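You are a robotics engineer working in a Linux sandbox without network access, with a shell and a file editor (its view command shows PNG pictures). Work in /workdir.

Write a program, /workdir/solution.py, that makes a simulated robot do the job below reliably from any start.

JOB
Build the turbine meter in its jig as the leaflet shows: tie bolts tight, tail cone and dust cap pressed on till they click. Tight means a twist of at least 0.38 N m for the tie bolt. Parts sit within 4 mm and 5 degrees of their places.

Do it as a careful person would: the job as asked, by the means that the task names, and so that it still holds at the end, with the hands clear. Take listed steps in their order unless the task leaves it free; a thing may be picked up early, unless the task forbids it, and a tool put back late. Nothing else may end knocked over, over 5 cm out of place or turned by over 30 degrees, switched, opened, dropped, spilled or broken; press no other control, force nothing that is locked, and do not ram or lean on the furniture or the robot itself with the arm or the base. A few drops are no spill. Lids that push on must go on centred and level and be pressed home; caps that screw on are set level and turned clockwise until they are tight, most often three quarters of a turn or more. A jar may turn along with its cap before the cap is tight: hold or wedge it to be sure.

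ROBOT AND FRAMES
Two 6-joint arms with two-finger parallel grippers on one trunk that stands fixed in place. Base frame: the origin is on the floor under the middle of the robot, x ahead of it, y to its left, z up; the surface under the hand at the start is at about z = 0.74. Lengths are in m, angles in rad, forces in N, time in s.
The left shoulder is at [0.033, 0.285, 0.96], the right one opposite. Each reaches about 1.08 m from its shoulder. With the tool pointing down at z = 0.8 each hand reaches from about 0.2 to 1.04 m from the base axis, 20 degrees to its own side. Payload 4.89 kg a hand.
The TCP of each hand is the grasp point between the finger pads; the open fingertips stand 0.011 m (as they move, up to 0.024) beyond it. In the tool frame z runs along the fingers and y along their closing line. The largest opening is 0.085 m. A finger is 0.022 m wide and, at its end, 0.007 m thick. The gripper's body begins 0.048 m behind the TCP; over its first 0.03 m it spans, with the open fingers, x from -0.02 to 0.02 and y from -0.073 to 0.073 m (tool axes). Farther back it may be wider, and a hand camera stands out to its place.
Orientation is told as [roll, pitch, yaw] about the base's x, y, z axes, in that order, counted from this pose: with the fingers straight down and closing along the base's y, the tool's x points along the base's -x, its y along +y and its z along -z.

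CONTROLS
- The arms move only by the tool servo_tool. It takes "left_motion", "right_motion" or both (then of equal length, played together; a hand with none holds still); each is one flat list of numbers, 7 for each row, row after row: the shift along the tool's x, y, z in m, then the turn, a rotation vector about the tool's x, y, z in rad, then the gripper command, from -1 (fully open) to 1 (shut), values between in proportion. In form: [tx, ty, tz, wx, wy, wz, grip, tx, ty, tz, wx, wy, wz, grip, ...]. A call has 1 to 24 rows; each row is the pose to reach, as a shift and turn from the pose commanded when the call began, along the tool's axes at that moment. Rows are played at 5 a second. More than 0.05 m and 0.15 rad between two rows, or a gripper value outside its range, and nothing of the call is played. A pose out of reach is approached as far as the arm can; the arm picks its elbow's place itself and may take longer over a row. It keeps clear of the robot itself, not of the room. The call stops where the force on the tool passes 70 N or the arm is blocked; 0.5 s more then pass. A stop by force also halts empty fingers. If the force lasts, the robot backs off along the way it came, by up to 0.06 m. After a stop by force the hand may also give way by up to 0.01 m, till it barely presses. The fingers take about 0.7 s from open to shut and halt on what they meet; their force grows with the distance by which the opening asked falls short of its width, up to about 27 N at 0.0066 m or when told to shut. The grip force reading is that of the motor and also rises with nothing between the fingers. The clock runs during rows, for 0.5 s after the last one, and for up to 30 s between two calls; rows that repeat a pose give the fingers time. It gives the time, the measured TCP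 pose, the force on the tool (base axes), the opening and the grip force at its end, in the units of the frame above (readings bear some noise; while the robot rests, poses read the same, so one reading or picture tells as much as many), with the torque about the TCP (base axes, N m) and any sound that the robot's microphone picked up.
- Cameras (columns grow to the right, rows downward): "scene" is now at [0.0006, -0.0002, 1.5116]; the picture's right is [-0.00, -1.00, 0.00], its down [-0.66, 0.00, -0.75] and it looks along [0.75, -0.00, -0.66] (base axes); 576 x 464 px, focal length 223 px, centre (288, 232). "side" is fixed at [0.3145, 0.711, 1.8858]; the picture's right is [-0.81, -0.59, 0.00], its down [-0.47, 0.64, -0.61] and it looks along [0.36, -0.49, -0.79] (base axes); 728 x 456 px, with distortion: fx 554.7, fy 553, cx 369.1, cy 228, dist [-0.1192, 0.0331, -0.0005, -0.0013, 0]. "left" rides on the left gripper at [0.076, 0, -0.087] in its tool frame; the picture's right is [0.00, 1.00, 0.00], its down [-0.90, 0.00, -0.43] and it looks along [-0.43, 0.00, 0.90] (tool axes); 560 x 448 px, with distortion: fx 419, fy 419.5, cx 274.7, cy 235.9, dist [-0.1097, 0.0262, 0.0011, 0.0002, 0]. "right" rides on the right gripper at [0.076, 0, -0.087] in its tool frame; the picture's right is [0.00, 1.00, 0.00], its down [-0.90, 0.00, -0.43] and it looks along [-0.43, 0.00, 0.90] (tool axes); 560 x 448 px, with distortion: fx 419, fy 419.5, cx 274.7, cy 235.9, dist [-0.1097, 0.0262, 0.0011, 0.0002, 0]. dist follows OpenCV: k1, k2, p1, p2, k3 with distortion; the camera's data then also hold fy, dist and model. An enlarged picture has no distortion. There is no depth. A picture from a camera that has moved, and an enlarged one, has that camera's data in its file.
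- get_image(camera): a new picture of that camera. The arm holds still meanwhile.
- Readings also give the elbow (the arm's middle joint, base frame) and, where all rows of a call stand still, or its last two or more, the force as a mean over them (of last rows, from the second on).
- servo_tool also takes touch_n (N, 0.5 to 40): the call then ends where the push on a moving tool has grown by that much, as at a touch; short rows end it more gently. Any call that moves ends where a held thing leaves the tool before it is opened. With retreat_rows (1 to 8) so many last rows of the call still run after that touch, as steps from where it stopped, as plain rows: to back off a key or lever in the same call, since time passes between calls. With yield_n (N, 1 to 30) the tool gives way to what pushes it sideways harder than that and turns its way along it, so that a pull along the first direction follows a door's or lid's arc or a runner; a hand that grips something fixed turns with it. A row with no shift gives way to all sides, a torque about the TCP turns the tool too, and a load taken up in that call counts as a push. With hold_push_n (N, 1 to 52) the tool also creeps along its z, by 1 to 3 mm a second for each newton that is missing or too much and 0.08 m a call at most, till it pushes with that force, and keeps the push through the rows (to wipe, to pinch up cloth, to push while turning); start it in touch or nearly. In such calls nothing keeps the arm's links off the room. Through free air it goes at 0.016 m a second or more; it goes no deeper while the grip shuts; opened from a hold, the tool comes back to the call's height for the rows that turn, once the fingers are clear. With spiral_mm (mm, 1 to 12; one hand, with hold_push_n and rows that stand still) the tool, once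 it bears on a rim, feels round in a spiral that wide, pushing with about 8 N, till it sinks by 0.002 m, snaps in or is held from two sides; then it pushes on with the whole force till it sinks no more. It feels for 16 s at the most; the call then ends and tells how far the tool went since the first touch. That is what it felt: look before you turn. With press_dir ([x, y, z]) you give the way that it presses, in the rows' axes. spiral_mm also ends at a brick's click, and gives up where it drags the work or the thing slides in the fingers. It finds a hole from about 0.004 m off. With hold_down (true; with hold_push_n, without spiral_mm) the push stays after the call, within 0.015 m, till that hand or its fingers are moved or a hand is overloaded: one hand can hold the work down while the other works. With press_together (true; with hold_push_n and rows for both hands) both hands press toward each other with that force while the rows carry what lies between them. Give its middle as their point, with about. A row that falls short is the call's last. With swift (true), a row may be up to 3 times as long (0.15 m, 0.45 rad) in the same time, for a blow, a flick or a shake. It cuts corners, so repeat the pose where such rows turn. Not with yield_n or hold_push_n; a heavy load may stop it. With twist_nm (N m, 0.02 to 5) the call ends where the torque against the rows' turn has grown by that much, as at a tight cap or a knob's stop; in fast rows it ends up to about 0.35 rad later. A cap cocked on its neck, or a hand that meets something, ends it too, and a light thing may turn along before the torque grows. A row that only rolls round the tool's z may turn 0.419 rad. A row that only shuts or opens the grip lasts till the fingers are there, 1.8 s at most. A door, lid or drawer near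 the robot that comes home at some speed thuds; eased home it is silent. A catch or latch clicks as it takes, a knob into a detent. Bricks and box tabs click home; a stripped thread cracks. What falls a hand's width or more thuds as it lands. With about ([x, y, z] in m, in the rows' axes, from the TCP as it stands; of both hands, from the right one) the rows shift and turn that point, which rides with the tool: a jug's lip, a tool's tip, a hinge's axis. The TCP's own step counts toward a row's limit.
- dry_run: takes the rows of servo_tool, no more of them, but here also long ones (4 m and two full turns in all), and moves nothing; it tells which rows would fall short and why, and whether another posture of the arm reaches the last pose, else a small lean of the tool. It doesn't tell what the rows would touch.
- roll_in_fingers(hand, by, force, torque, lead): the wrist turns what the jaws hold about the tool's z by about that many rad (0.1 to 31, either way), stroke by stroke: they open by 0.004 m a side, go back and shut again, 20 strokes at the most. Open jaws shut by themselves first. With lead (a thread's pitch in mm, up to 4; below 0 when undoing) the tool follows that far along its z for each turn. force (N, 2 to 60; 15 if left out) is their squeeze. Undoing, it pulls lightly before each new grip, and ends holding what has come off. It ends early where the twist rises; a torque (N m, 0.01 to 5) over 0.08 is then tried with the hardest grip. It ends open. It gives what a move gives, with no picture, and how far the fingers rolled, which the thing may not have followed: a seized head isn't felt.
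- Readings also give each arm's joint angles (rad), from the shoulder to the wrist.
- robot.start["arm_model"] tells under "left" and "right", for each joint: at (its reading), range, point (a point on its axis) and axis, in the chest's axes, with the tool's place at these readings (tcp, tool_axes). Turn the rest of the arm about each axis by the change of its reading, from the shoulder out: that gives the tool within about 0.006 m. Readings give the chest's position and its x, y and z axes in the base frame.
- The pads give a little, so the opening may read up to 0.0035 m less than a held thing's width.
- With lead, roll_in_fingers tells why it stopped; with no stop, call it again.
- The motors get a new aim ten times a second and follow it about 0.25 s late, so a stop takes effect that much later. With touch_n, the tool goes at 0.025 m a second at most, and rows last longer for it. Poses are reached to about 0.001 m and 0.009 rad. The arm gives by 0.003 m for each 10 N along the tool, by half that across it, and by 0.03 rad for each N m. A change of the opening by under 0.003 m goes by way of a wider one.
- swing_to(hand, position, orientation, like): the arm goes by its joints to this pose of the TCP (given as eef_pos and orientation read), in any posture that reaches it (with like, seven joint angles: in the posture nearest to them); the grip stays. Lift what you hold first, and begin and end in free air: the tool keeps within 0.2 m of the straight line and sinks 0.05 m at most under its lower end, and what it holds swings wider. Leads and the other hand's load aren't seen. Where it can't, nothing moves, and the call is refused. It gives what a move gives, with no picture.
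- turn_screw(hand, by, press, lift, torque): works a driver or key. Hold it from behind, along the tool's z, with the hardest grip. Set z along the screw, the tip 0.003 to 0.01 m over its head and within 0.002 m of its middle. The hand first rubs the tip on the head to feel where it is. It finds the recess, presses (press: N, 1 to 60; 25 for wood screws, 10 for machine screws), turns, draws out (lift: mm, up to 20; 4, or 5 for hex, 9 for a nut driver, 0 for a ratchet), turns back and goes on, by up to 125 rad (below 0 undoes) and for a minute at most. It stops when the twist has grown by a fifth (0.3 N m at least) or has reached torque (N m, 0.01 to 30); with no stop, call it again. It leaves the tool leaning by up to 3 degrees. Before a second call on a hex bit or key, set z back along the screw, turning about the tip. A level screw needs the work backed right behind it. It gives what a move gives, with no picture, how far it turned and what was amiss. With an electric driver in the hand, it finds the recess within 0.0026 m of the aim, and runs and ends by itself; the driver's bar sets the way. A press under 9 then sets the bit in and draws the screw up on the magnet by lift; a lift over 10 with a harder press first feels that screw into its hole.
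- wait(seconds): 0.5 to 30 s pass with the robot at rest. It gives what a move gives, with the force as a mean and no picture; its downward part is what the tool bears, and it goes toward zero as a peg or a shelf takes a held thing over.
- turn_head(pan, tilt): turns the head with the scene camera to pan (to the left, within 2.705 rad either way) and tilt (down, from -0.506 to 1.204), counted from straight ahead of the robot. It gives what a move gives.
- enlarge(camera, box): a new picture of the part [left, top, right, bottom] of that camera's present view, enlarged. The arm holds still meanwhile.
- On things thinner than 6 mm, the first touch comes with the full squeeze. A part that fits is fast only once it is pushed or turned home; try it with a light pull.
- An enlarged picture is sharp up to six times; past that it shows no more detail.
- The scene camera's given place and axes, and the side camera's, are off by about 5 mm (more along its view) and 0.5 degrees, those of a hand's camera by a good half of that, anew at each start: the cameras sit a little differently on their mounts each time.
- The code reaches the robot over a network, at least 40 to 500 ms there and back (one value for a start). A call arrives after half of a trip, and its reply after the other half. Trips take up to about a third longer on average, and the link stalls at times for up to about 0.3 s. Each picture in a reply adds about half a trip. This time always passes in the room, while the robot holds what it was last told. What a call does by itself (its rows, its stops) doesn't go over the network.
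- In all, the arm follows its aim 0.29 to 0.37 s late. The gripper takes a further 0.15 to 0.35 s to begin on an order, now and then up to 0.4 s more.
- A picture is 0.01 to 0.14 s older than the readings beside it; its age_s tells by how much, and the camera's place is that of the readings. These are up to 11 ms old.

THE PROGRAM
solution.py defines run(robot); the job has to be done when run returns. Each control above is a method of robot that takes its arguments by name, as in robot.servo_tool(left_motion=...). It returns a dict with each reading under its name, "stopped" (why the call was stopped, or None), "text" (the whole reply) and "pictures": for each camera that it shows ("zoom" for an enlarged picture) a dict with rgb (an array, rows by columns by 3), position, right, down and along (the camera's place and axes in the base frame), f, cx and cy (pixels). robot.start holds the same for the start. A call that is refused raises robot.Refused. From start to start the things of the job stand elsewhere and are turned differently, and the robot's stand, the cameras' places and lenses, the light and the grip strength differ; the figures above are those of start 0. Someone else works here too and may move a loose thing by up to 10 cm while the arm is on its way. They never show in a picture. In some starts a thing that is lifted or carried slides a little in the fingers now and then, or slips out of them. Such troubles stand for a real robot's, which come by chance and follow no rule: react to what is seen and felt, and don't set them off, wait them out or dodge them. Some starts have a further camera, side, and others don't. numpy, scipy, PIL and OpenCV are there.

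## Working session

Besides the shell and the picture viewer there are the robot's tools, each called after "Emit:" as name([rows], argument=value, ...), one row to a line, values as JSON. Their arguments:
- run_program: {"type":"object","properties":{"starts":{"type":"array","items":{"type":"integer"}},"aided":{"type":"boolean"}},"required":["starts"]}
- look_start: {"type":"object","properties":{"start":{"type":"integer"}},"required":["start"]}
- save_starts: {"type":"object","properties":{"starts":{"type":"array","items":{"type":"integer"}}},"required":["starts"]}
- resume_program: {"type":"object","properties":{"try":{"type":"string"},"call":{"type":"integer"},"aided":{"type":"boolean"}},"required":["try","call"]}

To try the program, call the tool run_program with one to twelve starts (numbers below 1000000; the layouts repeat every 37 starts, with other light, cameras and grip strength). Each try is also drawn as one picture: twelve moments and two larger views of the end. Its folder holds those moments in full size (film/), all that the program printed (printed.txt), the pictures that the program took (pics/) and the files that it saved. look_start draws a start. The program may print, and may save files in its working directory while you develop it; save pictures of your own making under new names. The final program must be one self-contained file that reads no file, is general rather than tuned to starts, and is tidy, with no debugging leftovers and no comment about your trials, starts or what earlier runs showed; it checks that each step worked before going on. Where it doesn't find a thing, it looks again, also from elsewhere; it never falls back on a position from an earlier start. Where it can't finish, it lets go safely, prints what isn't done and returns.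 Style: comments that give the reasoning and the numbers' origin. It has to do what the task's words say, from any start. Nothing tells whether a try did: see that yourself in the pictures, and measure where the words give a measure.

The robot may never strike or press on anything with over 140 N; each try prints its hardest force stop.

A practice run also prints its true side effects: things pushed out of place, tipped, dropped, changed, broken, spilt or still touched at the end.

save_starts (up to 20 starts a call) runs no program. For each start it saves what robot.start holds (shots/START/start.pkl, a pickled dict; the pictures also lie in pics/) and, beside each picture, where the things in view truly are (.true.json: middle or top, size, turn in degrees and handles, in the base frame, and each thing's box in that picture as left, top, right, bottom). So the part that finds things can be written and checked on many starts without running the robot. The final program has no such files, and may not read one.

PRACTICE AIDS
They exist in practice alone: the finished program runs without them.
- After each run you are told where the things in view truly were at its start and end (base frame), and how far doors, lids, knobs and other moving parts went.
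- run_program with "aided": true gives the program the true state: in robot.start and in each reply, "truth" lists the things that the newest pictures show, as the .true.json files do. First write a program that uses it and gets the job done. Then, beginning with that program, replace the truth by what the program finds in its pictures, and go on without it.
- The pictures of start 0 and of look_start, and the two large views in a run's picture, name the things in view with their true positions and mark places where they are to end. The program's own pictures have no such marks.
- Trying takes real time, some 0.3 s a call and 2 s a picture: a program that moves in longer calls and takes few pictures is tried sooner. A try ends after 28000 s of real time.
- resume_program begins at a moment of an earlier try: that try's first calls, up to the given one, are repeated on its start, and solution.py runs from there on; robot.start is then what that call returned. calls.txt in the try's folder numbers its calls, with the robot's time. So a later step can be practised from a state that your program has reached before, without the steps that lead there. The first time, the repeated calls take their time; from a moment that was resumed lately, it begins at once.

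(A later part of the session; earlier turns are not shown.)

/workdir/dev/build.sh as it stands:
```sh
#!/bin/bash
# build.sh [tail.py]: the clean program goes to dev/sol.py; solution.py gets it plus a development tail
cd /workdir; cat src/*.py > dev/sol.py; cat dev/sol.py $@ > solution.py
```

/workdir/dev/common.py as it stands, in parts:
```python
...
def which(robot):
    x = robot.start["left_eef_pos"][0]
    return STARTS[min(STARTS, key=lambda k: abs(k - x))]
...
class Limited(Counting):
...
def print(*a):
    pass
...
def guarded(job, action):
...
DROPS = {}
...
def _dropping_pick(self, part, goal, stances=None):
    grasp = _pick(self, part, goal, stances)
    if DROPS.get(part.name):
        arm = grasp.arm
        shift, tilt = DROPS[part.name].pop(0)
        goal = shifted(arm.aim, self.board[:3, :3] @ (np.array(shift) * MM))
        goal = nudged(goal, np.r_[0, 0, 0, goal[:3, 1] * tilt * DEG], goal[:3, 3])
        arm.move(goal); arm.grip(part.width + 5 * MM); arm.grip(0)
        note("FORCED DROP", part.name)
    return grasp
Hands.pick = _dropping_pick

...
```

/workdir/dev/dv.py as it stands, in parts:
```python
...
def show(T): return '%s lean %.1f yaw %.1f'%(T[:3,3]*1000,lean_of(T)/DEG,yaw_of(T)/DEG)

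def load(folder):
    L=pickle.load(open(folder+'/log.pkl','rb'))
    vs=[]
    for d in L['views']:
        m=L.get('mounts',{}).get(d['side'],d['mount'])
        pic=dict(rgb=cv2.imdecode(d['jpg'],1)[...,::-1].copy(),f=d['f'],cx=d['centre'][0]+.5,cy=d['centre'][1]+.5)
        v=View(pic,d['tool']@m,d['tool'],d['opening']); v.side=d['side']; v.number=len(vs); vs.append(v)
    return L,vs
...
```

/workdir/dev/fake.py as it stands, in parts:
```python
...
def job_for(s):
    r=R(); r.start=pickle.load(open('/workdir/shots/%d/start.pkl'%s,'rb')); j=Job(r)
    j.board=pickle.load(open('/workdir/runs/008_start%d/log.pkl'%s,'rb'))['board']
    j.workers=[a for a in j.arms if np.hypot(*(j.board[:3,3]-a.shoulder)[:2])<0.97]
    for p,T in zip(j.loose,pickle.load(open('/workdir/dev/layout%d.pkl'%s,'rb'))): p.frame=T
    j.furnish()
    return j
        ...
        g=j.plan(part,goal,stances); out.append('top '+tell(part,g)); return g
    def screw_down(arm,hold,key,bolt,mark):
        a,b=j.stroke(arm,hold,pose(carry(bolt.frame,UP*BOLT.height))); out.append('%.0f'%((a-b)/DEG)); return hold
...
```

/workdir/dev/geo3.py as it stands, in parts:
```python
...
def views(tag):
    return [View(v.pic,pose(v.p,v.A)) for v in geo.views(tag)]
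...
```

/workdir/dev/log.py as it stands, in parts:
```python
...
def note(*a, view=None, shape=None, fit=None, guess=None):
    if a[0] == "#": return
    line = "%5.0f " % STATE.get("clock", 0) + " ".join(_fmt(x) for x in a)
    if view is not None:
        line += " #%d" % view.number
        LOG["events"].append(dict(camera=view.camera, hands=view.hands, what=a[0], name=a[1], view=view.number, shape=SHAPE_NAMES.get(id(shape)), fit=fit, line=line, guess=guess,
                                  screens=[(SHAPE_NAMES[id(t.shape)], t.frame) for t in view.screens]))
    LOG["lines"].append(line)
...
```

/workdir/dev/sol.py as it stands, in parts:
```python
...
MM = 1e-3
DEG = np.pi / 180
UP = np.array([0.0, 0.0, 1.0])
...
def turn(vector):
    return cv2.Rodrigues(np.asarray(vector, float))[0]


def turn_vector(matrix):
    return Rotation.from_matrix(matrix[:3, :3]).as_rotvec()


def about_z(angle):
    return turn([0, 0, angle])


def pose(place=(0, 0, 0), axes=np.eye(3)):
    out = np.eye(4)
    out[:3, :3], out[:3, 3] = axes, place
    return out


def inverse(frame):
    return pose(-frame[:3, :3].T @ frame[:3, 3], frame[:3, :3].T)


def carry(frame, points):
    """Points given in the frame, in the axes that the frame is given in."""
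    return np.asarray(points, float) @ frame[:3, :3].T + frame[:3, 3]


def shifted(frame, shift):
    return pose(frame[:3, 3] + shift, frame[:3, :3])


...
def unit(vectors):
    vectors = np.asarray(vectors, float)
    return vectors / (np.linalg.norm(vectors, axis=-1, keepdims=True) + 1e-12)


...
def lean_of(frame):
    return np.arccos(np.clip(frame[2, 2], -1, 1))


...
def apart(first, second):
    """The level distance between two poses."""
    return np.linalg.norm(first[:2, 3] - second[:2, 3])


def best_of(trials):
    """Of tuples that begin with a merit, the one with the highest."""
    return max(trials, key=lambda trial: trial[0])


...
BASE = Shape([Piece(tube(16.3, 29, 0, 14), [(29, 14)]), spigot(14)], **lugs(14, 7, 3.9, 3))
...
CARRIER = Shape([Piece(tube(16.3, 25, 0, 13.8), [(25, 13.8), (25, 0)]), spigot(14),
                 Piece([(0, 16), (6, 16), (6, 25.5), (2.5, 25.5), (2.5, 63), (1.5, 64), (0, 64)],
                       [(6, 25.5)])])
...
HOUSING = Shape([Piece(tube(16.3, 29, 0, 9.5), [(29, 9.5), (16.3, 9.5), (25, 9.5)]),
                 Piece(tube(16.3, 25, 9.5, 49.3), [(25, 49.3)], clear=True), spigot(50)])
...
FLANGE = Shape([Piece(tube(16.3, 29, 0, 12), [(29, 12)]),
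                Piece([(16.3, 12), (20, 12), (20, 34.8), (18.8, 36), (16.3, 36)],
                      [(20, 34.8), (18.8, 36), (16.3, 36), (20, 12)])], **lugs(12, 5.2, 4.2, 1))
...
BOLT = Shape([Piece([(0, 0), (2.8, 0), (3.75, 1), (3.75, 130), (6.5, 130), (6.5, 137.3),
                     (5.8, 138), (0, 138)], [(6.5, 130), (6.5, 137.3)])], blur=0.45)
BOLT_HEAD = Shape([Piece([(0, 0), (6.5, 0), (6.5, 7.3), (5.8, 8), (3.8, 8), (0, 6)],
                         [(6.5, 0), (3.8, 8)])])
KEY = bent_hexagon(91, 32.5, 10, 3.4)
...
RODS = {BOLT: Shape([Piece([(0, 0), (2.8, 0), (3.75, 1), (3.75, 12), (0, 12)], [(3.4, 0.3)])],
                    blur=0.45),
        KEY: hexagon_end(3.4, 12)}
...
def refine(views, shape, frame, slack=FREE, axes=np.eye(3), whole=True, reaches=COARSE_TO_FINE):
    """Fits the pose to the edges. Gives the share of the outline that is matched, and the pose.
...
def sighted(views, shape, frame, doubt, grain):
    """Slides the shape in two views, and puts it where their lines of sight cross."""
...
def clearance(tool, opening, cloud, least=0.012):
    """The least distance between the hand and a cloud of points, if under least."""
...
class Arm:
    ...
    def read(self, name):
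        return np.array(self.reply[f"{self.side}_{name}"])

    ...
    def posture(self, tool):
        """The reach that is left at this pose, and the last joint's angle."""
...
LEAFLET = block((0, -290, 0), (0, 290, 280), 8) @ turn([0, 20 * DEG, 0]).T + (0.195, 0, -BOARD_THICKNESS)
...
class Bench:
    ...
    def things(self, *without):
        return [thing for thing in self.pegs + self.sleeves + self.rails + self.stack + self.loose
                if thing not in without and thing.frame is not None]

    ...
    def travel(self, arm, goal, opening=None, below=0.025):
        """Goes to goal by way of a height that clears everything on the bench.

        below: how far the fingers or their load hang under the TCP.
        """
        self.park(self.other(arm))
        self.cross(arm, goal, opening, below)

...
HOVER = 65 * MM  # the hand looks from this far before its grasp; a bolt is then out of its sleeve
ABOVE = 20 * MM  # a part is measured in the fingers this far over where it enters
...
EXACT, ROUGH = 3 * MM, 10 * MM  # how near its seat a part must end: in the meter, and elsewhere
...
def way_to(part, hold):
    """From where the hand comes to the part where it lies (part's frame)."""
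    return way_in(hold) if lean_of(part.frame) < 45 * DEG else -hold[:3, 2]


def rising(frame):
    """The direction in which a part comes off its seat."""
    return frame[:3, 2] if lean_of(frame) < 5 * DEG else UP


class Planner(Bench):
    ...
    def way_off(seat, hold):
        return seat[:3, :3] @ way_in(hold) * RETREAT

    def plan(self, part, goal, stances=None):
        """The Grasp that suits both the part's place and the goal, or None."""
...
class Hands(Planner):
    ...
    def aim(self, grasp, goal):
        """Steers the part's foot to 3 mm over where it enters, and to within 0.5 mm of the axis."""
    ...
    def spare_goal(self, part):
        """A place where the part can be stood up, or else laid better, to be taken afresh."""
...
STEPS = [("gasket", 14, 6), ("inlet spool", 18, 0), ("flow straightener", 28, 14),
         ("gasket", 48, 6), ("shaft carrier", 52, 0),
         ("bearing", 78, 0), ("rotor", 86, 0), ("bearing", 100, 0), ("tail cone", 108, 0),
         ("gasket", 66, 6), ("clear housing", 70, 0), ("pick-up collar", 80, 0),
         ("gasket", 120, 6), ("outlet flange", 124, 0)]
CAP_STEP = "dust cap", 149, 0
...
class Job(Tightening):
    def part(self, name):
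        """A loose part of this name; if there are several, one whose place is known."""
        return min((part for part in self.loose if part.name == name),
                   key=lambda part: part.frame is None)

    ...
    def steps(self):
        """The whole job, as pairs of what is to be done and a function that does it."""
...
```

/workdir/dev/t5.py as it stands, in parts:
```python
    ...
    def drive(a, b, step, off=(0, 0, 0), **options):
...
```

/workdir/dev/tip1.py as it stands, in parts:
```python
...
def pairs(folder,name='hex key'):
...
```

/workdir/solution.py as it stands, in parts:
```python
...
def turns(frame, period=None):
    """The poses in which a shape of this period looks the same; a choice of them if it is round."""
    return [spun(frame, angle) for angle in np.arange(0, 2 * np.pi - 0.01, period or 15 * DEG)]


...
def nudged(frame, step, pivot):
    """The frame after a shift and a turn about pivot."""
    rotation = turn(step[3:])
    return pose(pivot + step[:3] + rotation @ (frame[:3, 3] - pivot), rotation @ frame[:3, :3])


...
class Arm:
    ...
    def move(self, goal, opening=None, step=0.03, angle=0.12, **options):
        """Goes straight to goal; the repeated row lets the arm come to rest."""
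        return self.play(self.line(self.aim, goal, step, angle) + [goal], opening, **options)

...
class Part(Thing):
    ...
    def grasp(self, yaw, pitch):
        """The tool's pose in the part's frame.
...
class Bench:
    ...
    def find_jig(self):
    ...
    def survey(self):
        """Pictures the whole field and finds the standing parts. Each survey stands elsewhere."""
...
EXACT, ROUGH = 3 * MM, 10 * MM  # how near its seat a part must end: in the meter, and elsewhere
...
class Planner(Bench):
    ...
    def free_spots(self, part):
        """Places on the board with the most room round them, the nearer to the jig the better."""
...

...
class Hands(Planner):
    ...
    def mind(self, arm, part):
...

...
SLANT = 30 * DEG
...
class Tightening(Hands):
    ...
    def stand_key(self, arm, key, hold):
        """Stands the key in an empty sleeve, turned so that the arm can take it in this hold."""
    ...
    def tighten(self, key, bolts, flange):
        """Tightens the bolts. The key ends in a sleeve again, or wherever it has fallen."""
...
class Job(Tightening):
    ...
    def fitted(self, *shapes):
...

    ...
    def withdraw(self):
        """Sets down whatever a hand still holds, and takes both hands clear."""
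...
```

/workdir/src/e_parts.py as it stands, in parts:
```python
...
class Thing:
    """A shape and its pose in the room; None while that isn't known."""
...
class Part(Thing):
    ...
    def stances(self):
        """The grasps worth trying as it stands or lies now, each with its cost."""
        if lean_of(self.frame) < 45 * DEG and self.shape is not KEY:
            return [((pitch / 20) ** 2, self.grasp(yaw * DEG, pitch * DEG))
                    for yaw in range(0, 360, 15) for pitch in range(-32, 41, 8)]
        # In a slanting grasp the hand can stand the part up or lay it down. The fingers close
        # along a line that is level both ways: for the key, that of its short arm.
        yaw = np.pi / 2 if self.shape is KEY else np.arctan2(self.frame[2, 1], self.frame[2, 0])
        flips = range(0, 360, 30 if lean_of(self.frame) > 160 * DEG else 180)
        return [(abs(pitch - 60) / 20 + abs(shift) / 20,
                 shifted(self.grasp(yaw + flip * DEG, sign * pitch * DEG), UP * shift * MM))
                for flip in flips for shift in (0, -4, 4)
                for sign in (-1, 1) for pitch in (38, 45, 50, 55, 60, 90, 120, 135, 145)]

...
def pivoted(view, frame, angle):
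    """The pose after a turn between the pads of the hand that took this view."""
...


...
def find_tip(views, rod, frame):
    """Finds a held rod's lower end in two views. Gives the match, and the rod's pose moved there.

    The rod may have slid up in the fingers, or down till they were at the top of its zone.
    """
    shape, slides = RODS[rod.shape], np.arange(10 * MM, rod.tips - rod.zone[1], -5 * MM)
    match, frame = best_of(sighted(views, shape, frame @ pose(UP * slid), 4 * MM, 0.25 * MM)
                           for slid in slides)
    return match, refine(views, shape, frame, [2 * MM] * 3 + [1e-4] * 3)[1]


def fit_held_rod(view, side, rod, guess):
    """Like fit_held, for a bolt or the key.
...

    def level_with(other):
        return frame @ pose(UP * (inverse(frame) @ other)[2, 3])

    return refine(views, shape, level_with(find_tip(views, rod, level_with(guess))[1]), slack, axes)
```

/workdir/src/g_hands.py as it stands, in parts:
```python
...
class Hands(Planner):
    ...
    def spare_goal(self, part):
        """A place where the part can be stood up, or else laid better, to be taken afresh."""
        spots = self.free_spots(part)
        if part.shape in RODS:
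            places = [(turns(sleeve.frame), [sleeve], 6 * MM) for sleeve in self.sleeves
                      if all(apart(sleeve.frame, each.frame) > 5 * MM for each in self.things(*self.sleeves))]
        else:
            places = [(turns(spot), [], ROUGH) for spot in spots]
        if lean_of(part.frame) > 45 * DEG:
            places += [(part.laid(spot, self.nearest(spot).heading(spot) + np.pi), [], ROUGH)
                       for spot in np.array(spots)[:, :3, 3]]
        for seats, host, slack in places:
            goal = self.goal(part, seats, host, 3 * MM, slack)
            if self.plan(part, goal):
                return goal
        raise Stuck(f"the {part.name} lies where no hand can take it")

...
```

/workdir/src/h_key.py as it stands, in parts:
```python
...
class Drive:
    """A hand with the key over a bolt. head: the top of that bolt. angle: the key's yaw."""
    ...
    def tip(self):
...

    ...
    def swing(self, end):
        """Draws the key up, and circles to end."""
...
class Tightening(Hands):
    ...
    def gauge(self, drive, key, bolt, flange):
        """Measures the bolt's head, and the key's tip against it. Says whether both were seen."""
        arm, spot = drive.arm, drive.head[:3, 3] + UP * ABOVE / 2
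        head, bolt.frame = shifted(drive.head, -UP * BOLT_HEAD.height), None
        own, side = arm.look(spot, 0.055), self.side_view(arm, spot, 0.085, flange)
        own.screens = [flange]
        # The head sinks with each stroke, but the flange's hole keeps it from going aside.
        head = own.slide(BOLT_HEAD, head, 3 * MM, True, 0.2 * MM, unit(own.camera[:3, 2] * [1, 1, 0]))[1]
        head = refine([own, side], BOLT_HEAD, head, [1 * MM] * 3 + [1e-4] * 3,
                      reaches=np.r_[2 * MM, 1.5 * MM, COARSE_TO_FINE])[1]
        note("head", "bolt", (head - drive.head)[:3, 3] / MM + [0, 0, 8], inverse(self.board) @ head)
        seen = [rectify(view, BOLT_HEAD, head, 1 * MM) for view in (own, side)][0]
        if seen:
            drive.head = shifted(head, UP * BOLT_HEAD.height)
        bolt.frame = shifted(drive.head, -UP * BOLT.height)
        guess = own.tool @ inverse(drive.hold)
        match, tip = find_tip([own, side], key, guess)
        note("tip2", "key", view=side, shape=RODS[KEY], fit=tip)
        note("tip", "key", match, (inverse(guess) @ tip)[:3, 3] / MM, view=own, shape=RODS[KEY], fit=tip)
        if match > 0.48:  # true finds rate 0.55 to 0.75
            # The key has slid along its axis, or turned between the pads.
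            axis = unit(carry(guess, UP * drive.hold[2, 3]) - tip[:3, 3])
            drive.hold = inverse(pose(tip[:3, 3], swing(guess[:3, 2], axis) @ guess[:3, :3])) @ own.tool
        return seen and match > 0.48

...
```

```bash
cd /workdir && python3 - <<'EOF'
def sub(path, old, new):
    s=open(path).read()
    assert s.count(old)==1, (path, s.count(old), old[:60])
    open(path,'w').write(s.replace(old,new))
sub('src/e_parts.py','''    """Finds a held rod's lower end in two views. Gives the match, and the rod's pose moved there.

    The rod may have slid up in the fingers, or down till they were at the top of its zone.
    """
    shape, slides = RODS[rod.shape], np.arange(10 * MM, rod.tips - rod.zone[1], -5 * MM)
    match, frame = best_of(sighted(views, shape, frame @ pose(UP * slid), 4 * MM, 0.25 * MM)
                           for slid in slides)
    return match, refine(views, shape, frame, [2 * MM] * 3 + [1e-4] * 3)[1]
''','''    """Finds a held rod's lower end in two views, the hand's own first. Gives the match and pose.

    The rod may have turned a little between the pads, and slid up, or down to its zone's end.
    """
    shape, slides = RODS[rod.shape], np.arange(10 * MM, rod.tips - rod.zone[1], -5 * MM)
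    match, end = best_of(sighted(views, shape, frame @ pose(UP * slid), 4 * MM, 0.25 * MM)
                         for slid in slides)
    end = refine(views, shape, end, [2 * MM] * 3 + [1e-4] * 3)[1][:3, 3]
    pads = carry(frame, UP * (inverse(frame) @ views[0].tool)[2, 3])
    return match, pose(end, swing(frame[:3, 2], unit(pads - end)) @ frame[:3, :3])
''')
sub('src/e_parts.py','''
    def level_with(other):
        return frame @ pose(UP * (inverse(frame) @ other)[2, 3])

    return refine(views, shape, level_with(find_tip(views, rod, level_with(guess))[1]), slack, axes)
''','''    frame = frame @ pose(UP * (inverse(frame) @ guess)[2, 3])
    return refine(views, shape, find_tip(views, rod, frame)[1], slack, axes)
''')
sub('src/h_key.py','''        arm, spot = drive.arm, drive.head[:3, 3] + UP * ABOVE / 2
        head, bolt.frame = shifted(drive.head, -UP * BOLT_HEAD.height), None
''','''        arm, spot, shank = drive.arm, drive.head[:3, 3] + UP * ABOVE / 2, BOLT.height - BOLT_HEAD.height
        head, bolt.frame = pose(carry(bolt.frame, UP * shank)), None
''')
sub('src/h_key.py','''        if match > 0.48:  # true finds rate 0.55 to 0.75
            # The key has slid along its axis, or turned between the pads.
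            axis = unit(carry(guess, UP * drive.hold[2, 3]) - tip[:3, 3])
            drive.hold = inverse(pose(tip[:3, 3], swing(guess[:3, 2], axis) @ guess[:3, :3])) @ own.tool
''','''        if match > 0.48:  # true finds rate 0.55 to 0.75
            drive.hold = inverse(tip) @ own.tool
''')
EOF
dev/build.sh; cd dev; cat > g1.py <<'EOF'
"""Offline: gauge and rod fit on logged views."""
from tip1 import *
sol.note=lambda *a,**k: print('   ',*[np.round(x,2) if isinstance(x,(float,np.ndarray)) and np.size(x)<5 else show(x) if isinstance(x,np.ndarray) else x for x in a])
from fake import job_for
sol.note=lambda *a,**k: print('   ',*[np.round(x,2) if isinstance(x,(float,np.ndarray)) and np.size(x)<5 else show(x) if isinstance(x,np.ndarray) else x for x in a])
for s in (3,4,10,1):
    j=job_for(s); folder='/workdir/runs/016_start%d'%s; j.board=pickle.load(open(folder+'/log.pkl','rb'))['board']
    key=j.part('hex key'); bolt=j.part('tie bolt')
    for e,own,side,zoom,head in pairs(folder):
        print(s,e['view'],e['line'][:70])
        g=shifted(pivoted(own,e['fit'],3*DEG),UP*2*MM)
        m,f=fit_held_rod(own,side,key,g); print('  rod %.2f'%m,(inverse(e['fit'])@f)[:3,3]/MM,turn_vector(inverse(e['fit'])@f)/DEG)
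        if zoom is None: continue
        class A:
            def look(self,*a): return zoom
        j.side_view=lambda *a: side
        d=Drive(A(),inverse(e['fit'])@own.tool); d.head=shifted(head,[0.0005,0.0003,0.009]); bolt.frame=shifted(d.head,-UP*BOLT.height)
        print('  gauge',j.gauge(d,key,bolt,Thing(BASE,j.board)),'head vs two own views',(d.head-head)[:3,3]/MM-[0,0,8])
EOF
export OMP_NUM_THREADS=1 OPENBLAS_NUM_THREADS=1; time python3 g1.py
```

```text
3 18   190 hold hex key 0.87 [1.27 -0.51 -0.75] [-0.98 -0.79 -0.73] #18
  rod 0.88 [0.02 0.05 0.26] [0.08 0.01 0.54]
3 20   204 hold hex key 0.87 [-0.33 -0.03 0.41] [-0.62 0.32 -0.36] #20
  rod 0.88 [0.03 0.06 0.03] [ 0.06 -0.01  0.4 ]
3 24   264 hold hex key 0.90 [-0.58 -0.19 1.11] [0.04 0.20 -0.11] #24
  rod 0.93 [-0.06 -0.02 -0.39] [-0.03  0.08 -0.02]
    head bolt [-0.02  0.02 -1.77] [-22.25 -36.8  141.41] lean 0.0 yaw 45.0
    rectify mark 0.98 [-0.  0. -0.]
    rectify mark 0.62 [-0.   -0.04  0.  ]
    tip2 key
    tip key 0.65 [ 0.04 -0.06 -0.54]
  gauge True head vs two own views [ 0.48  0.32 -0.77]
3 28   502 hold hex key 0.81 [0.27 -0.17 -2.98] [-0.05 0.05 -0.32] #28
  rod 0.91 [-0.02 -0.04 -8.92] [-0.06  0.03  0.02]
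    head bolt [-0.15 -0.05 -1.53] [-22.36 -36.91 136.28] lean 0.0 yaw 45.0
    rectify mark 0.96 [ 0. -0. -0.]
    rectify mark 0.57 [ 0.12  0.03 -0.  ]
    tip2 key
    tip key 0.67 [ 0.07 -0.16 -9.07]
  gauge True head vs two own views [ 0.35  0.25 -0.53]
3 32   591 hold hex key 0.91 [-0.11 -0.06 1.53] [-0.06 -1.44 -0.29] #32
  rod 0.91 [-0.05 -0.03 -0.48] [-0.05  0.05 -0.01]
    head bolt [-0.22 -0.14 -1.6 ] [-22.25 -36.6  135.52] lean 0.0 yaw 45.0
    rectify mark 0.98 [-0.  0. -0.]
    rectify mark 0.7 [-0.11 -0.05  0.  ]
    tip2 key
    tip key 0.66 [-0.19 -0.17 -0.85]
  gauge True head vs two own views [ 0.28  0.16 -0.6 ]
4 22   190 hold hex key 0.81 [0.22 -0.01 -0.19] [0.21 -0.35 0.44] #22
  rod 0.80 [-0.   -0.01 -0.01] [-0.02 -0.01 -0.09]
4 26   242 hold hex key 0.74 [0.18 0.36 0.96] [-0.18 0.31 0.14] #26
  rod 0.74 [ 0.   -0.01  0.03] [-0.01  0.01 -0.02]
    head bolt [-0.36  0.01 -1.24] [-21.99 -37.57 141.82] lean 0.0 yaw 0.1
    rectify mark 0.98 [ 0. -0. -0.]
    rectify mark 0.53 [ 0.58  0.26 -0.  ]
    tip2 key
    tip key 0.63 [ 0.36 -0.02  0.07]
  gauge True head vs two own views [ 0.14  0.31 -0.24]
4 30   382 hold hex key 0.75 [2.36 0.02 -0.01] [-0.24 1.00 -0.24] #30
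  rod 0.76 [-0.01 -0.01  0.04] [-0.02  0.03 -0.01]
    head bolt [-0.33  0.02 -1.43] [-22.16 -37.56 139.06] lean 0.0 yaw 0.1
    rectify mark 0.95 [-0. -0. -0.]
    rectify mark 0.48 [ 0.09  0.13 -0.  ]
    tip2 key
    tip key 0.62 [ 0.22 -0.02 -0.24]
  gauge True head vs two own views [ 0.17  0.32 -0.43]
4 34   562 hold hex key 0.72 [1.23 0.08 -2.59] [0.25 0.83 0.47] #34
  rod 0.73 [ 0.04  0.05 -3.45] [ 0.08 -0.06  0.29]
    head bolt [-0.34  0.01 -1.33] [-22.3  -37.36 136.04] lean 0.0 yaw 0.1
    rectify mark 0.94 [ 0. -0. -0.]
    rectify mark 0.52 [ 0.12  0.25 -0.  ]
    tip2 key
    tip key 0.64 [ 0.2   0.03 -3.75]
  gauge True head vs two own views [ 0.16  0.31 -0.33]
4 38   602 hold hex key 0.82 [-1.13 -0.01 0.15] [-0.28 -0.23 -0.56] #38
  rod 0.85 [ 0.25  0.02 -0.38] [ 0.02 -0.36 -0.01]
4 40   615 hold hex key 0.76 [0.96 0.15 0.63] [0.13 0.57 0.44] #40
  rod 0.75 [-0.03 -0.   -0.08] [-0.   -0.05 -0.04]
10 22   195 hold hex key 0.83 [-0.19 -0.14 0.62] [-0.25 -0.50 0.14] #22
  rod 0.82 [ 0.01  0.   -0.02] [ 0.03 -0.02  0.06]
10 26   246 hold hex key 0.80 [-1.31 0.11 -1.92] [0.05 -0.52 0.57] #26
  rod 0.86 [-0.06 -0.05 -4.68] [-0.05  0.05  0.18]
    head bolt [-0.67 -0.51 -0.46] [-21.33  37.84 142.27] lean 0.0 yaw 0.0
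    rectify mark 0.96 [ 0. -0. -0.]
    rectify mark 0.61 [-0.04  0.15 -0.  ]
    tip2 key
    tip key 0.69 [-0.33 -0.   -5.03]
  gauge True head vs two own views [-0.17 -0.21  0.54]
10 30   553 hold hex key 0.80 [1.78 -0.01 -4.19] [0.11 0.63 0.29] #30
  rod 0.76 [ 0.04 -0.05  0.19] [-0.08 -0.09 -0.01]
    head bolt [-0.77 -0.77 -0.39] [-21.55  37.65 136.55] lean 0.0 yaw 0.0
    rectify mark 0.98 [ 0. -0. -0.]
    rectify mark 0.51 [0.09 0.49 0.  ]
    tip2 key
    tip key 0.7 [-0.12  0.02 -0.26]
  gauge True head vs two own views [-0.27 -0.47  0.61]
10 34   636 hold hex key 0.71 [-0.10 -0.03 -0.77] [-0.22 0.04 -0.62] #34
  rod 0.73 [ 0.   -0.    0.07] [-0.01  0.05  0.05]
1 22   207 hold hex key 0.62 [0.18 0.11 0.17] [-0.84 -0.04 0.11] #22
  rod 0.56 [ 0.08  0.04 -0.03] [ 0.09 -0.1   0.37]
1 27   265 hold hex key 0.22 [-4.55 -0.15 1.31] [0.30 -1.40 0.29] #27
  rod 0.40 [ 1.24 -3.08 -0.88] [-2.78 -1.09 -2.27]
    head bolt [-0.1  -0.18 -1.81] [ 44.05   0.29 140.59] lean 0.0 yaw 0.1
    rectify mark 0.77 [-0. -0. -0.]
    rectify mark 0.58 [-0.73  1.04 -0.  ]
    tip2 key
    tip key 0.48 [  0.89  -3.26 -23.76]
  gauge True head vs two own views [ 0.4   0.12 -0.81]
1 31   506 hold hex key 0.43 [-2.93 -0.18 0.05] [0.11 -1.19 -0.39] #31
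  rod 0.43 [ 0.34 -0.85  8.72] [-0.91 -0.33 -1.38]
    head bolt [ 0.1   0.1  -1.63] [ 43.78  -0.15 139.61] lean 0.0 yaw 0.1
    rectify mark 0.95 [0. 0. 0.]
    rectify mark 0.65 [-0.51 -0.    0.  ]
    tip2 key
    tip key 0.59 [-0.21 -0.39  7.64]
  gauge True head vs two own views [ 0.6   0.4  -0.63]
real	1m56.615s
user	1m49.184s
sys	0m1.965s
```

```bash
cd /workdir/dev; sed -i 's/def screw_down(arm,hold,key,bolt,mark):/def screw_down(drive,key,bolt,mark,wanted):/; s/a,b=j.stroke(arm,hold,pose(carry(bolt.frame,UP\*BOLT.height))); out.append(\x27%.0f\x27%((a-b)\/DEG)); return hold/a,b=j.stroke(drive.arm,drive.hold,pose(carry(bolt.frame,UP*BOLT.height))); out.append(\x27%.0f\x27%((a-b)\/DEG)); return True/' fake.py; cat > fake2.py <<'EOF'
"""Offline: walk the travel paths, and check row limits and clearances."""
from fake import *
from scipy.spatial import cKDTree
def walk(j):
    st=dict(load=None,worst=[],rows=0)
    def play(arm,poses,opening=None,**k):
        arm.asked=arm.asked if opening is None else opening
        cloud=np.vstack([t.cloud for t in j.things()]+[carry(j.board,LEAFLET)]); tree=cKDTree(cloud[::2])
        a=arm.aim; cl=1; ld=1; reach=1; low=[]
        for n,p in enumerate(poses):
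            d=inverse(a)@p; assert np.linalg.norm(d[:3,3])<0.05 and np.linalg.norm(turn_vector(d))<0.15,(d,)
            if apart(a,p)>0.003:
                cl=min(cl,clearance(p,max(arm.asked,0.03),cloud[::3],0.06)); reach=min(reach,arm.posture(p)[0])
                if st['load'] is not None and arm.asked==0:
                    c=carry(p,st['load'][::9]); ld=min(ld,tree.query(c)[0].min()); low.append(c[:,2].min()-j.board[2,3])
            a=p
        st['rows']+=len(poses); st['worst'].append((cl,ld,reach,np.mean(low) if low else np.nan)); arm.aim=poses[-1]
    for arm in j.arms: arm.play=functools.partial(play,arm)
    def deliver(part,seats,host,drop=0.0,slack=EXACT):
        goal=j.goal(part,seats,host,drop,slack); g=j.plan(part,goal)
        if g is None: part.frame=seats[0]; return
        arm,hold,_,seat=g
        j.travel(arm,part.frame@shifted(hold,way_to(part,hold)*HOVER),g.opening)
        arm.aim=shifted(part.frame@hold,UP*HOVER); arm.asked=0; part.frame=None
        over,load=shifted(seat,rising(seat)*(goal.entry+ABOVE))@hold,carry(inverse(hold),part.shape.cloud); st['load']=load
        j.travel(arm,over,below=max(0.025,-(load@np.c_[arm.aim[2,:3],over[2,:3]]).min()))
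        arm.aim=shifted(seat@hold,j.way_off(seat,hold)); arm.asked=0.05; part.frame=seat; st['load']=None
    j.deliver=deliver; j.empty_hands=lambda p:None
    j.pick=lambda part,goal,stances=None: j.plan(part,goal,stances); j.screw_down=lambda *a:True; j.put=lambda *a:None
    for what,step in j.steps()[2:]: step()
    w=np.array(st['worst'])*1000
    print('hand',np.sort(w[:,0])[:4],'load',np.sort(w[:,1])[:4],'reach',np.sort(w[:,2])[:2],'mean height',w[~np.isnan(w[:,3]),3].round(),'rows',st['rows'],flush=True)
for s in map(int,sys.argv[1:]): print(s,end=' '); walk(job_for(s))
EOF
export OMP_NUM_THREADS=1 OPENBLAS_NUM_THREADS=1; (python3 fake2.py 0 1 2 3 4 5 > /tmp/a.txt 2>&1 &) ; time python3 fake2.py 6 7 8 9 10 11; sleep 20; cat /tmp/a.txt
```

```text
6 hand [16.36 16.36 17.72 19.73] load [15.   15.08 15.36 15.73] reach [1.1  3.68] mean height [ 86.  80.  84.  86.  83. 116. 140. 125. 130. 134. 140. 153. 145. 141. 168. 168. 143. 107. 164. 113.] rows 705
7 hand [16.36 17.1  17.28 17.81] load [15.03 15.13 15.21 18.26] reach [1.06 5.88] mean height [ 86.  81.  81.  86.  83. 125. 129. 147. 124. 134. 145. 154. 144. 121. 168. 168. 143. 107. 177. 113.] rows 739
8 hand [16.36 17.07 17.93 18.09] load [15.24 19.58 20.   20.02] reach [0.19 0.43] mean height [ 86.  83. 102.  86.  83. 115. 137. 111. 133. 134. 132. 150. 144. 121. 168. 168. 143. 107. 178. 113.] rows 867
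9 hand [15.42 15.98 16.36 17.72] load [14.92 14.98 15.22 15.78] reach [0.7  1.52] mean height [ 86.  84.  97.  86.  82. 116. 130. 145. 134. 151. 142. 144. 121. 168. 168. 143. 107. 168. 113.] rows 836
10 hand [15.34 16.36 17.71 18.12] load [15.13 15.74 18.43 19.74] reach [3.21 3.6 ] mean height [ 86.  81.  81.  86.  83. 127. 138. 144. 134. 134. 152. 153. 144. 120. 168. 168. 143. 107. 176. 113.] rows 658
11 hand [16.36 16.86 17.14 17.81] load [15.13 16.51 17.53 18.88] reach [2.12 8.48] mean height [ 86.  83. 104.  86.  82. 145. 132. 115. 133. 134. 135. 148. 144. 121. 168. 168. 143. 106. 176. 112.] rows 761
0 hand [16.32 16.36 17.67 19.09] load [15.03 15.13 16.2  18.46] reach [ 6.19 17.24] mean height [ 86.  80.  81.  86.  82. 110. 134. 134. 147. 134. 145. 147. 144. 120. 168. 168. 143. 107. 176. 113.] rows 703
1 hand [15.37 16.36 17.02 17.38] load [15.09 15.24 15.63 18.22] reach [0.13 0.51] mean height [ 86.  81. 125.  86.  82. 134. 134. 132. 144. 134. 141. 152. 144. 142. 168. 168. 143. 107. 137. 113.] rows 853
2 hand [15.19 15.91 17.24 17.95] load [15.13 15.9  18.18 19.49] reach [1.2  1.25] mean height [ 86.  81.  83.  86.  83. 140. 144. 141. 121. 134. 137. 153. 144. 120. 168. 168. 143. 107. 176. 113.] rows 797
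3 hand [16.36 16.36 17.75 19.44] load [15.01 15.21 15.72 19.98] reach [ 9.09 11.95] mean height [ 86.  81.  81.  86.  82. 125. 134. 128. 141. 134. 150. 141. 145. 121. 168. 168. 143. 110. 157. 116.] rows 608
4 hand [15.24 16.36 17.5  17.53] load [15.01 15.02 15.22 15.67] reach [1.58 2.09] mean height [ 86.  83.  95.  88.  82. 115. 145. 141. 130. 134. 151. 149. 144. 118. 168. 168. 143. 107. 171. 113.] rows 806
5 hand [16.36 17.72 17.8  19.58] load [15.05 15.24 19.67 19.91] reach [1.63 3.83] mean height [ 86.  81.  80.  86.  83. 126. 133. 130. 130. 134. 149. 151. 145. 135. 168. 168. 143. 107. 150. 113.] rows 724
real	2m48.492s
user	2m40.456s
sys	0m0.426s
```

```bash
cd /workdir/dev; cat > fake3.py <<'EOF'
"""Offline: recovery planning for lying and overturned parts."""
from fake import *
def lying(j,part,rng,over):
    sh=part.shape
    if over: axes=turn([np.pi,0,0])
    elif sh is KEY: axes=turn([rng.choice([-1,1])*np.pi/2,0,0])
    elif sh is BOLT: axes=turn([88.8*DEG,0,0])
    elif sh is HOUSING: axes=turn([84*DEG,0,0])
    elif sh is CARRIER: axes=turn([114*DEG,0,0])
    elif sh is FLANGE: axes=turn([110*DEG,0,0])@about_z(np.pi/2)
    else: axes=turn([np.pi/2,0,0])
    cloud=np.vstack([t.cloud for t in j.things(part)])[::5]
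    while True:
        a=about_z(rng.uniform(0,7))@axes
        spot=np.array([rng.uniform(-.11,.15),rng.uniform(-.33,.33),0])
        T=j.board@pose(spot-a@sh.middle*[1,1,0]-UP*(sh.cloud@a[2]).min(),a)
        c=carry(T,sh.cloud[::20])
        if np.linalg.norm(c[:,None,:2]-cloud[None,:,:2],axis=-1).min()>0.008: return T
s=int(sys.argv[1]); rng=np.random.default_rng(s); j=job_for(s)
steps={a:(b,c) for a,b,c in STEPS+[CAP_STEP]}
for name,over in [('hex key',0),('tie bolt',0),('tail cone',0),('inlet spool',0),('clear housing',0),('shaft carrier',0),('flow straightener',0),('bearing',0),('outlet flange',0),('dust cap',1),('inlet spool',1),('outlet flange',1),('clear housing',1)]:
    part=j.part(name); home=part.frame; out=[]; t0=time.time()
    keep=j.loose
    if part.shape in RODS: j.loose=[part]
    for t in range(8 if part.shape in RODS else 3):
        part.frame=lying(j,part,rng,over); w=''
        for k in range(4):
            try: goal=j.spare_goal(part)
            except Stuck: w+='X'; break
            g=j.plan(part,goal); part.frame=g.seat
            p=np.arccos(-g.hold[2,2])/DEG
            if lean_of(g.seat)<0.1: w+='S%.0f'%p; break
            w+='L%.0f'%p
        out.append(w)
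    j.loose=keep; part.frame=home
    print(s,name,'over'*over,out,'%.0fs'%(time.time()-t0),flush=True)
EOF
export OMP_NUM_THREADS=1 OPENBLAS_NUM_THREADS=1; (timeout 550 python3 fake3.py 1 > /tmp/a.txt 2>&1 &) ; time timeout 550 python3 fake3.py 3; sleep 5; cat /tmp/a.txt
```

```text
3 hex key  ['L90S60', 'S60', 'S60', 'S60', 'S60', 'S60', 'S60', 'S60'] 7s
3 tie bolt  ['L90S60', 'X', 'S60', 'L90S60', 'S60', 'S60', 'L90S60', 'S60'] 14s
3 tail cone  ['X', 'L120S60', 'X'] 20s
3 inlet spool  ['L60S60', 'S60', 'S60'] 8s
3 clear housing  ['L90S60', 'S55', 'S60'] 4s
3 shaft carrier  ['L90L90L90L90', 'L60L60L60L60', 'L60L60L60L60'] 62s
3 flow straightener  ['S60', 'S55', 'S60'] 3s
3 bearing  ['X', 'L60L60L60L60', 'L90L60L60L60'] 48s
3 outlet flange  ['S60', 'L60S60', 'S50'] 5s
3 dust cap over ['L145S60', 'L135S60', 'L145S60'] 86s
3 inlet spool over ['L120S60', 'L120S60', 'L120S60'] 86s
3 outlet flange over ['X', 'X', 'X'] 45s
3 clear housing over ['X', 'X', 'X'] 48s
1 hex key  ['S60', 'S60', 'S60', 'S60', 'S60', 'L120S60', 'L120S60', 'L120S60'] 22s
1 tie bolt  ['S60', 'L90S60', 'L120S60', 'L120S60', 'L120S60', 'S55', 'S60', 'S60'] 12s
1 tail cone  ['L90S60', 'L60S60', 'L90S60'] 12s
1 inlet spool  ['S55', 'S60', 'S60'] 4s
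1 clear housing  ['L90S60', 'L90S60', 'X'] 8s
1 shaft carrier  ['L90L90L90L90', 'L120L90L90L90', 'L135L60L60L60'] 41s
1 flow straightener  ['S38', 'S38', 'X'] 12s
1 bearing  ['L60L60L60L60', 'X', 'L120L60L60L60'] 38s
1 outlet flange  ['X', 'S50', 'X'] 8s
1 dust cap over ['L135S60', 'L120S55', 'L120S55'] 111s
1 inlet spool over ['L120S60', 'L120S60', 'L120S60'] 76s
1 outlet flange over ['X', 'X', 'X'] 34s
1 clear housing over ['X', 'X', 'X'] 45s
real	7m15.718s
user	7m2.302s
sys	0m0.893s
```

```bash
cd /workdir && sed -i 's/for flip in flips for shift in (0, -4, 4)/for flip in flips for shift in (0, -4, 2, 4)/' src/e_parts.py && sed -i 's/goal = self.goal(part, seats, host, 3 \* MM, slack)/goal = self.goal(part, seats, host, 5 * MM, slack)/' src/g_hands.py && dev/build.sh && cd dev && sed "s/for name,over in \[.*\]:/for name,over in [('shaft carrier',0),('bearing',0),('rotor',0),('dust cap',0),('pick-up collar',0)]:/" fake3.py > fake4.py; export OMP_NUM_THREADS=1 OPENBLAS_NUM_THREADS=1; (timeout 250 python3 fake4.py 1 > /tmp/a.txt 2>&1 &) ; timeout 250 python3 fake4.py 3; sleep 5; cat /tmp/a.txt
```

```text
3 shaft carrier  ['S60', 'L90S60', 'L120S60'] 23s
3 bearing  ['S60', 'S60', 'S60'] 3s
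3 rotor  ['S60', 'X', 'S60'] 14s
3 dust cap  ['L120S60', 'X', 'S60'] 29s
3 pick-up collar  ['X', 'X', 'X'] 12s
1 shaft carrier  ['L135S60', 'L90S60', 'L120S60'] 21s
1 bearing  ['S60', 'L90S60', 'X'] 11s
1 rotor  ['S60', 'L90S60', 'S60'] 14s
1 dust cap  ['L90S60', 'L90S60', 'L90S60'] 36s
```

```bash
cd /workdir && python3 - <<'EOF'
s=open('dev/common.py').read()
s=s.replace('''        note("FORCED DROP", part.name)
''','''        note("FORCED DROP", part.name)
        self.mind(arm, part)
''')
s=s.replace('''    if DROPS.get(part.name):
        arm = grasp.arm
''','''    if DROPS.get(part.name) and DROPS[part.name][0] is None:
        DROPS[part.name].pop(0)
    elif DROPS.get(part.name):
        arm = grasp.arm
''')
open('dev/common.py','w').write(s)
EOF
cat > dev/t7.py <<'EOF'

def run(robot):
    s = which(robot)
    robot = Limited(robot); robot.limit = 2300 if s in (5, 6, 8) else 2800
    job = Job(robot)
    def attempt(step):
        try:
            step()
        except (Stuck, Trouble) as e:
            note("FAILED", e)
    def action():
        steps = job.steps()
        if s in (0, 2, 4):
            steps[-3] = "tighten twice", lambda: job.tighten(job.part("hex key"), job.fitted(BOLT) * 2, job.fitted(FLANGE)[0])
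        if s in (5, 6):
            for what, step in steps[:16]:
                note("STEP", what); step()
            k = 1 if s == 5 else -1
            key = job.part("hex key")
            DROPS["hex key"] = [((-120, 130, 0), 0)]
            attempt(lambda: job.stand_key(job.arms[1], key, shifted(key.grasp(np.pi, SLANT), UP * 4 * MM)))
            attempt(job.put_key_back)
            for (what, step), drop in zip(steps[16:19], [((-70, 130, 0), 8 * k), ((-60, 100, 0), 0), ((-60, 120, 0), -8 * k)]):
                DROPS["tie bolt"] = [drop]
                note("STEP", what); attempt(step)
            DROPS["dust cap"] = [((0, 0, 60), 20)]
            attempt(steps[-2][1])
            DROPS["hex key"] = [None, ((-70, 100, 0), 0)]
            attempt(lambda: job.stand_key(job.arms[1], key, shifted(key.grasp(np.pi, SLANT), UP * 4 * MM)))
            attempt(job.put_key_back)
        elif s == 8:
            job.find_jig(); job.survey()
            for name in ("tail cone", "flow straightener", "inlet spool", "bearing", "clear housing", "rotor", "shaft carrier", "outlet flange", "pick-up collar"):
                part = job.part(name); note("STEP", name)
                spot = job.free_spots(part)[0]
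                shift = job.board[:3, :3].T @ (spot - part.frame)[:3, 3] / MM
                DROPS[name] = [((*shift[:2], 0), 40)]
                attempt(lambda: job.deliver(part, turns(spot), [], 3 * MM, ROUGH))
        else:
            for what, step in steps:
                note("STEP", what); step()
        job.withdraw()
    guarded(job, action)
EOF
python3 - <<'EOF'
s=open('/workdir/dev/common.py').read()
s=s.replace('''        goal = shifted(arm.aim, self.board[:3, :3] @ (np.array(shift) * MM))
        goal = nudged(goal, np.r_[0, 0, 0, goal[:3, 1] * tilt * DEG], goal[:3, 3])
        arm.move(goal);''','''        goal = shifted(arm.aim, self.board[:3, :3] @ (np.array(shift) * MM))
        goal = max((nudged(goal, np.r_[0, 0, 0, goal[:3, 1] * each * DEG], goal[:3, 3]) for each in ([tilt, -tilt] if tilt > 30 else [tilt])), key=lambda g: min(arm.posture(g)[0], 0.01) + 0.001 * g[2, 0])
        self.travel(arm, goal, below=max(0.025, np.linalg.norm(grasp.hold[:3, 3])));''')
open('/workdir/dev/common.py','w').write(s)
EOF
tail -32 dev/common.py | head -0; sed -n '/^DROPS/,/^Hands.pick/p' dev/common.py; dev/build.sh dev/log.py dev/common.py dev/t7.py; python3 -m pyflakes solution.py 2>/dev/null | head; python3 -c "import solution"; rm -rf dev/src_017; cp -r src dev/src_017
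```

```text
DROPS = {}
_pick = Hands.pick
def _dropping_pick(self, part, goal, stances=None):
    grasp = _pick(self, part, goal, stances)
    if DROPS.get(part.name) and DROPS[part.name][0] is None:
        DROPS[part.name].pop(0)
    elif DROPS.get(part.name):
        arm = grasp.arm
        shift, tilt = DROPS[part.name].pop(0)
        goal = shifted(arm.aim, self.board[:3, :3] @ (np.array(shift) * MM))
        goal = max((nudged(goal, np.r_[0, 0, 0, goal[:3, 1] * each * DEG], goal[:3, 3]) for each in ([tilt, -tilt] if tilt > 30 else [tilt])), key=lambda g: min(arm.posture(g)[0], 0.01) + 0.001 * g[2, 0])
        self.travel(arm, goal, below=max(0.025, np.linalg.norm(grasp.hold[:3, 3]))); arm.grip(part.width + 5 * MM); arm.grip(0)
        note("FORCED DROP", part.name)
        self.mind(arm, part)
    return grasp
Hands.pick = _dropping_pick
```

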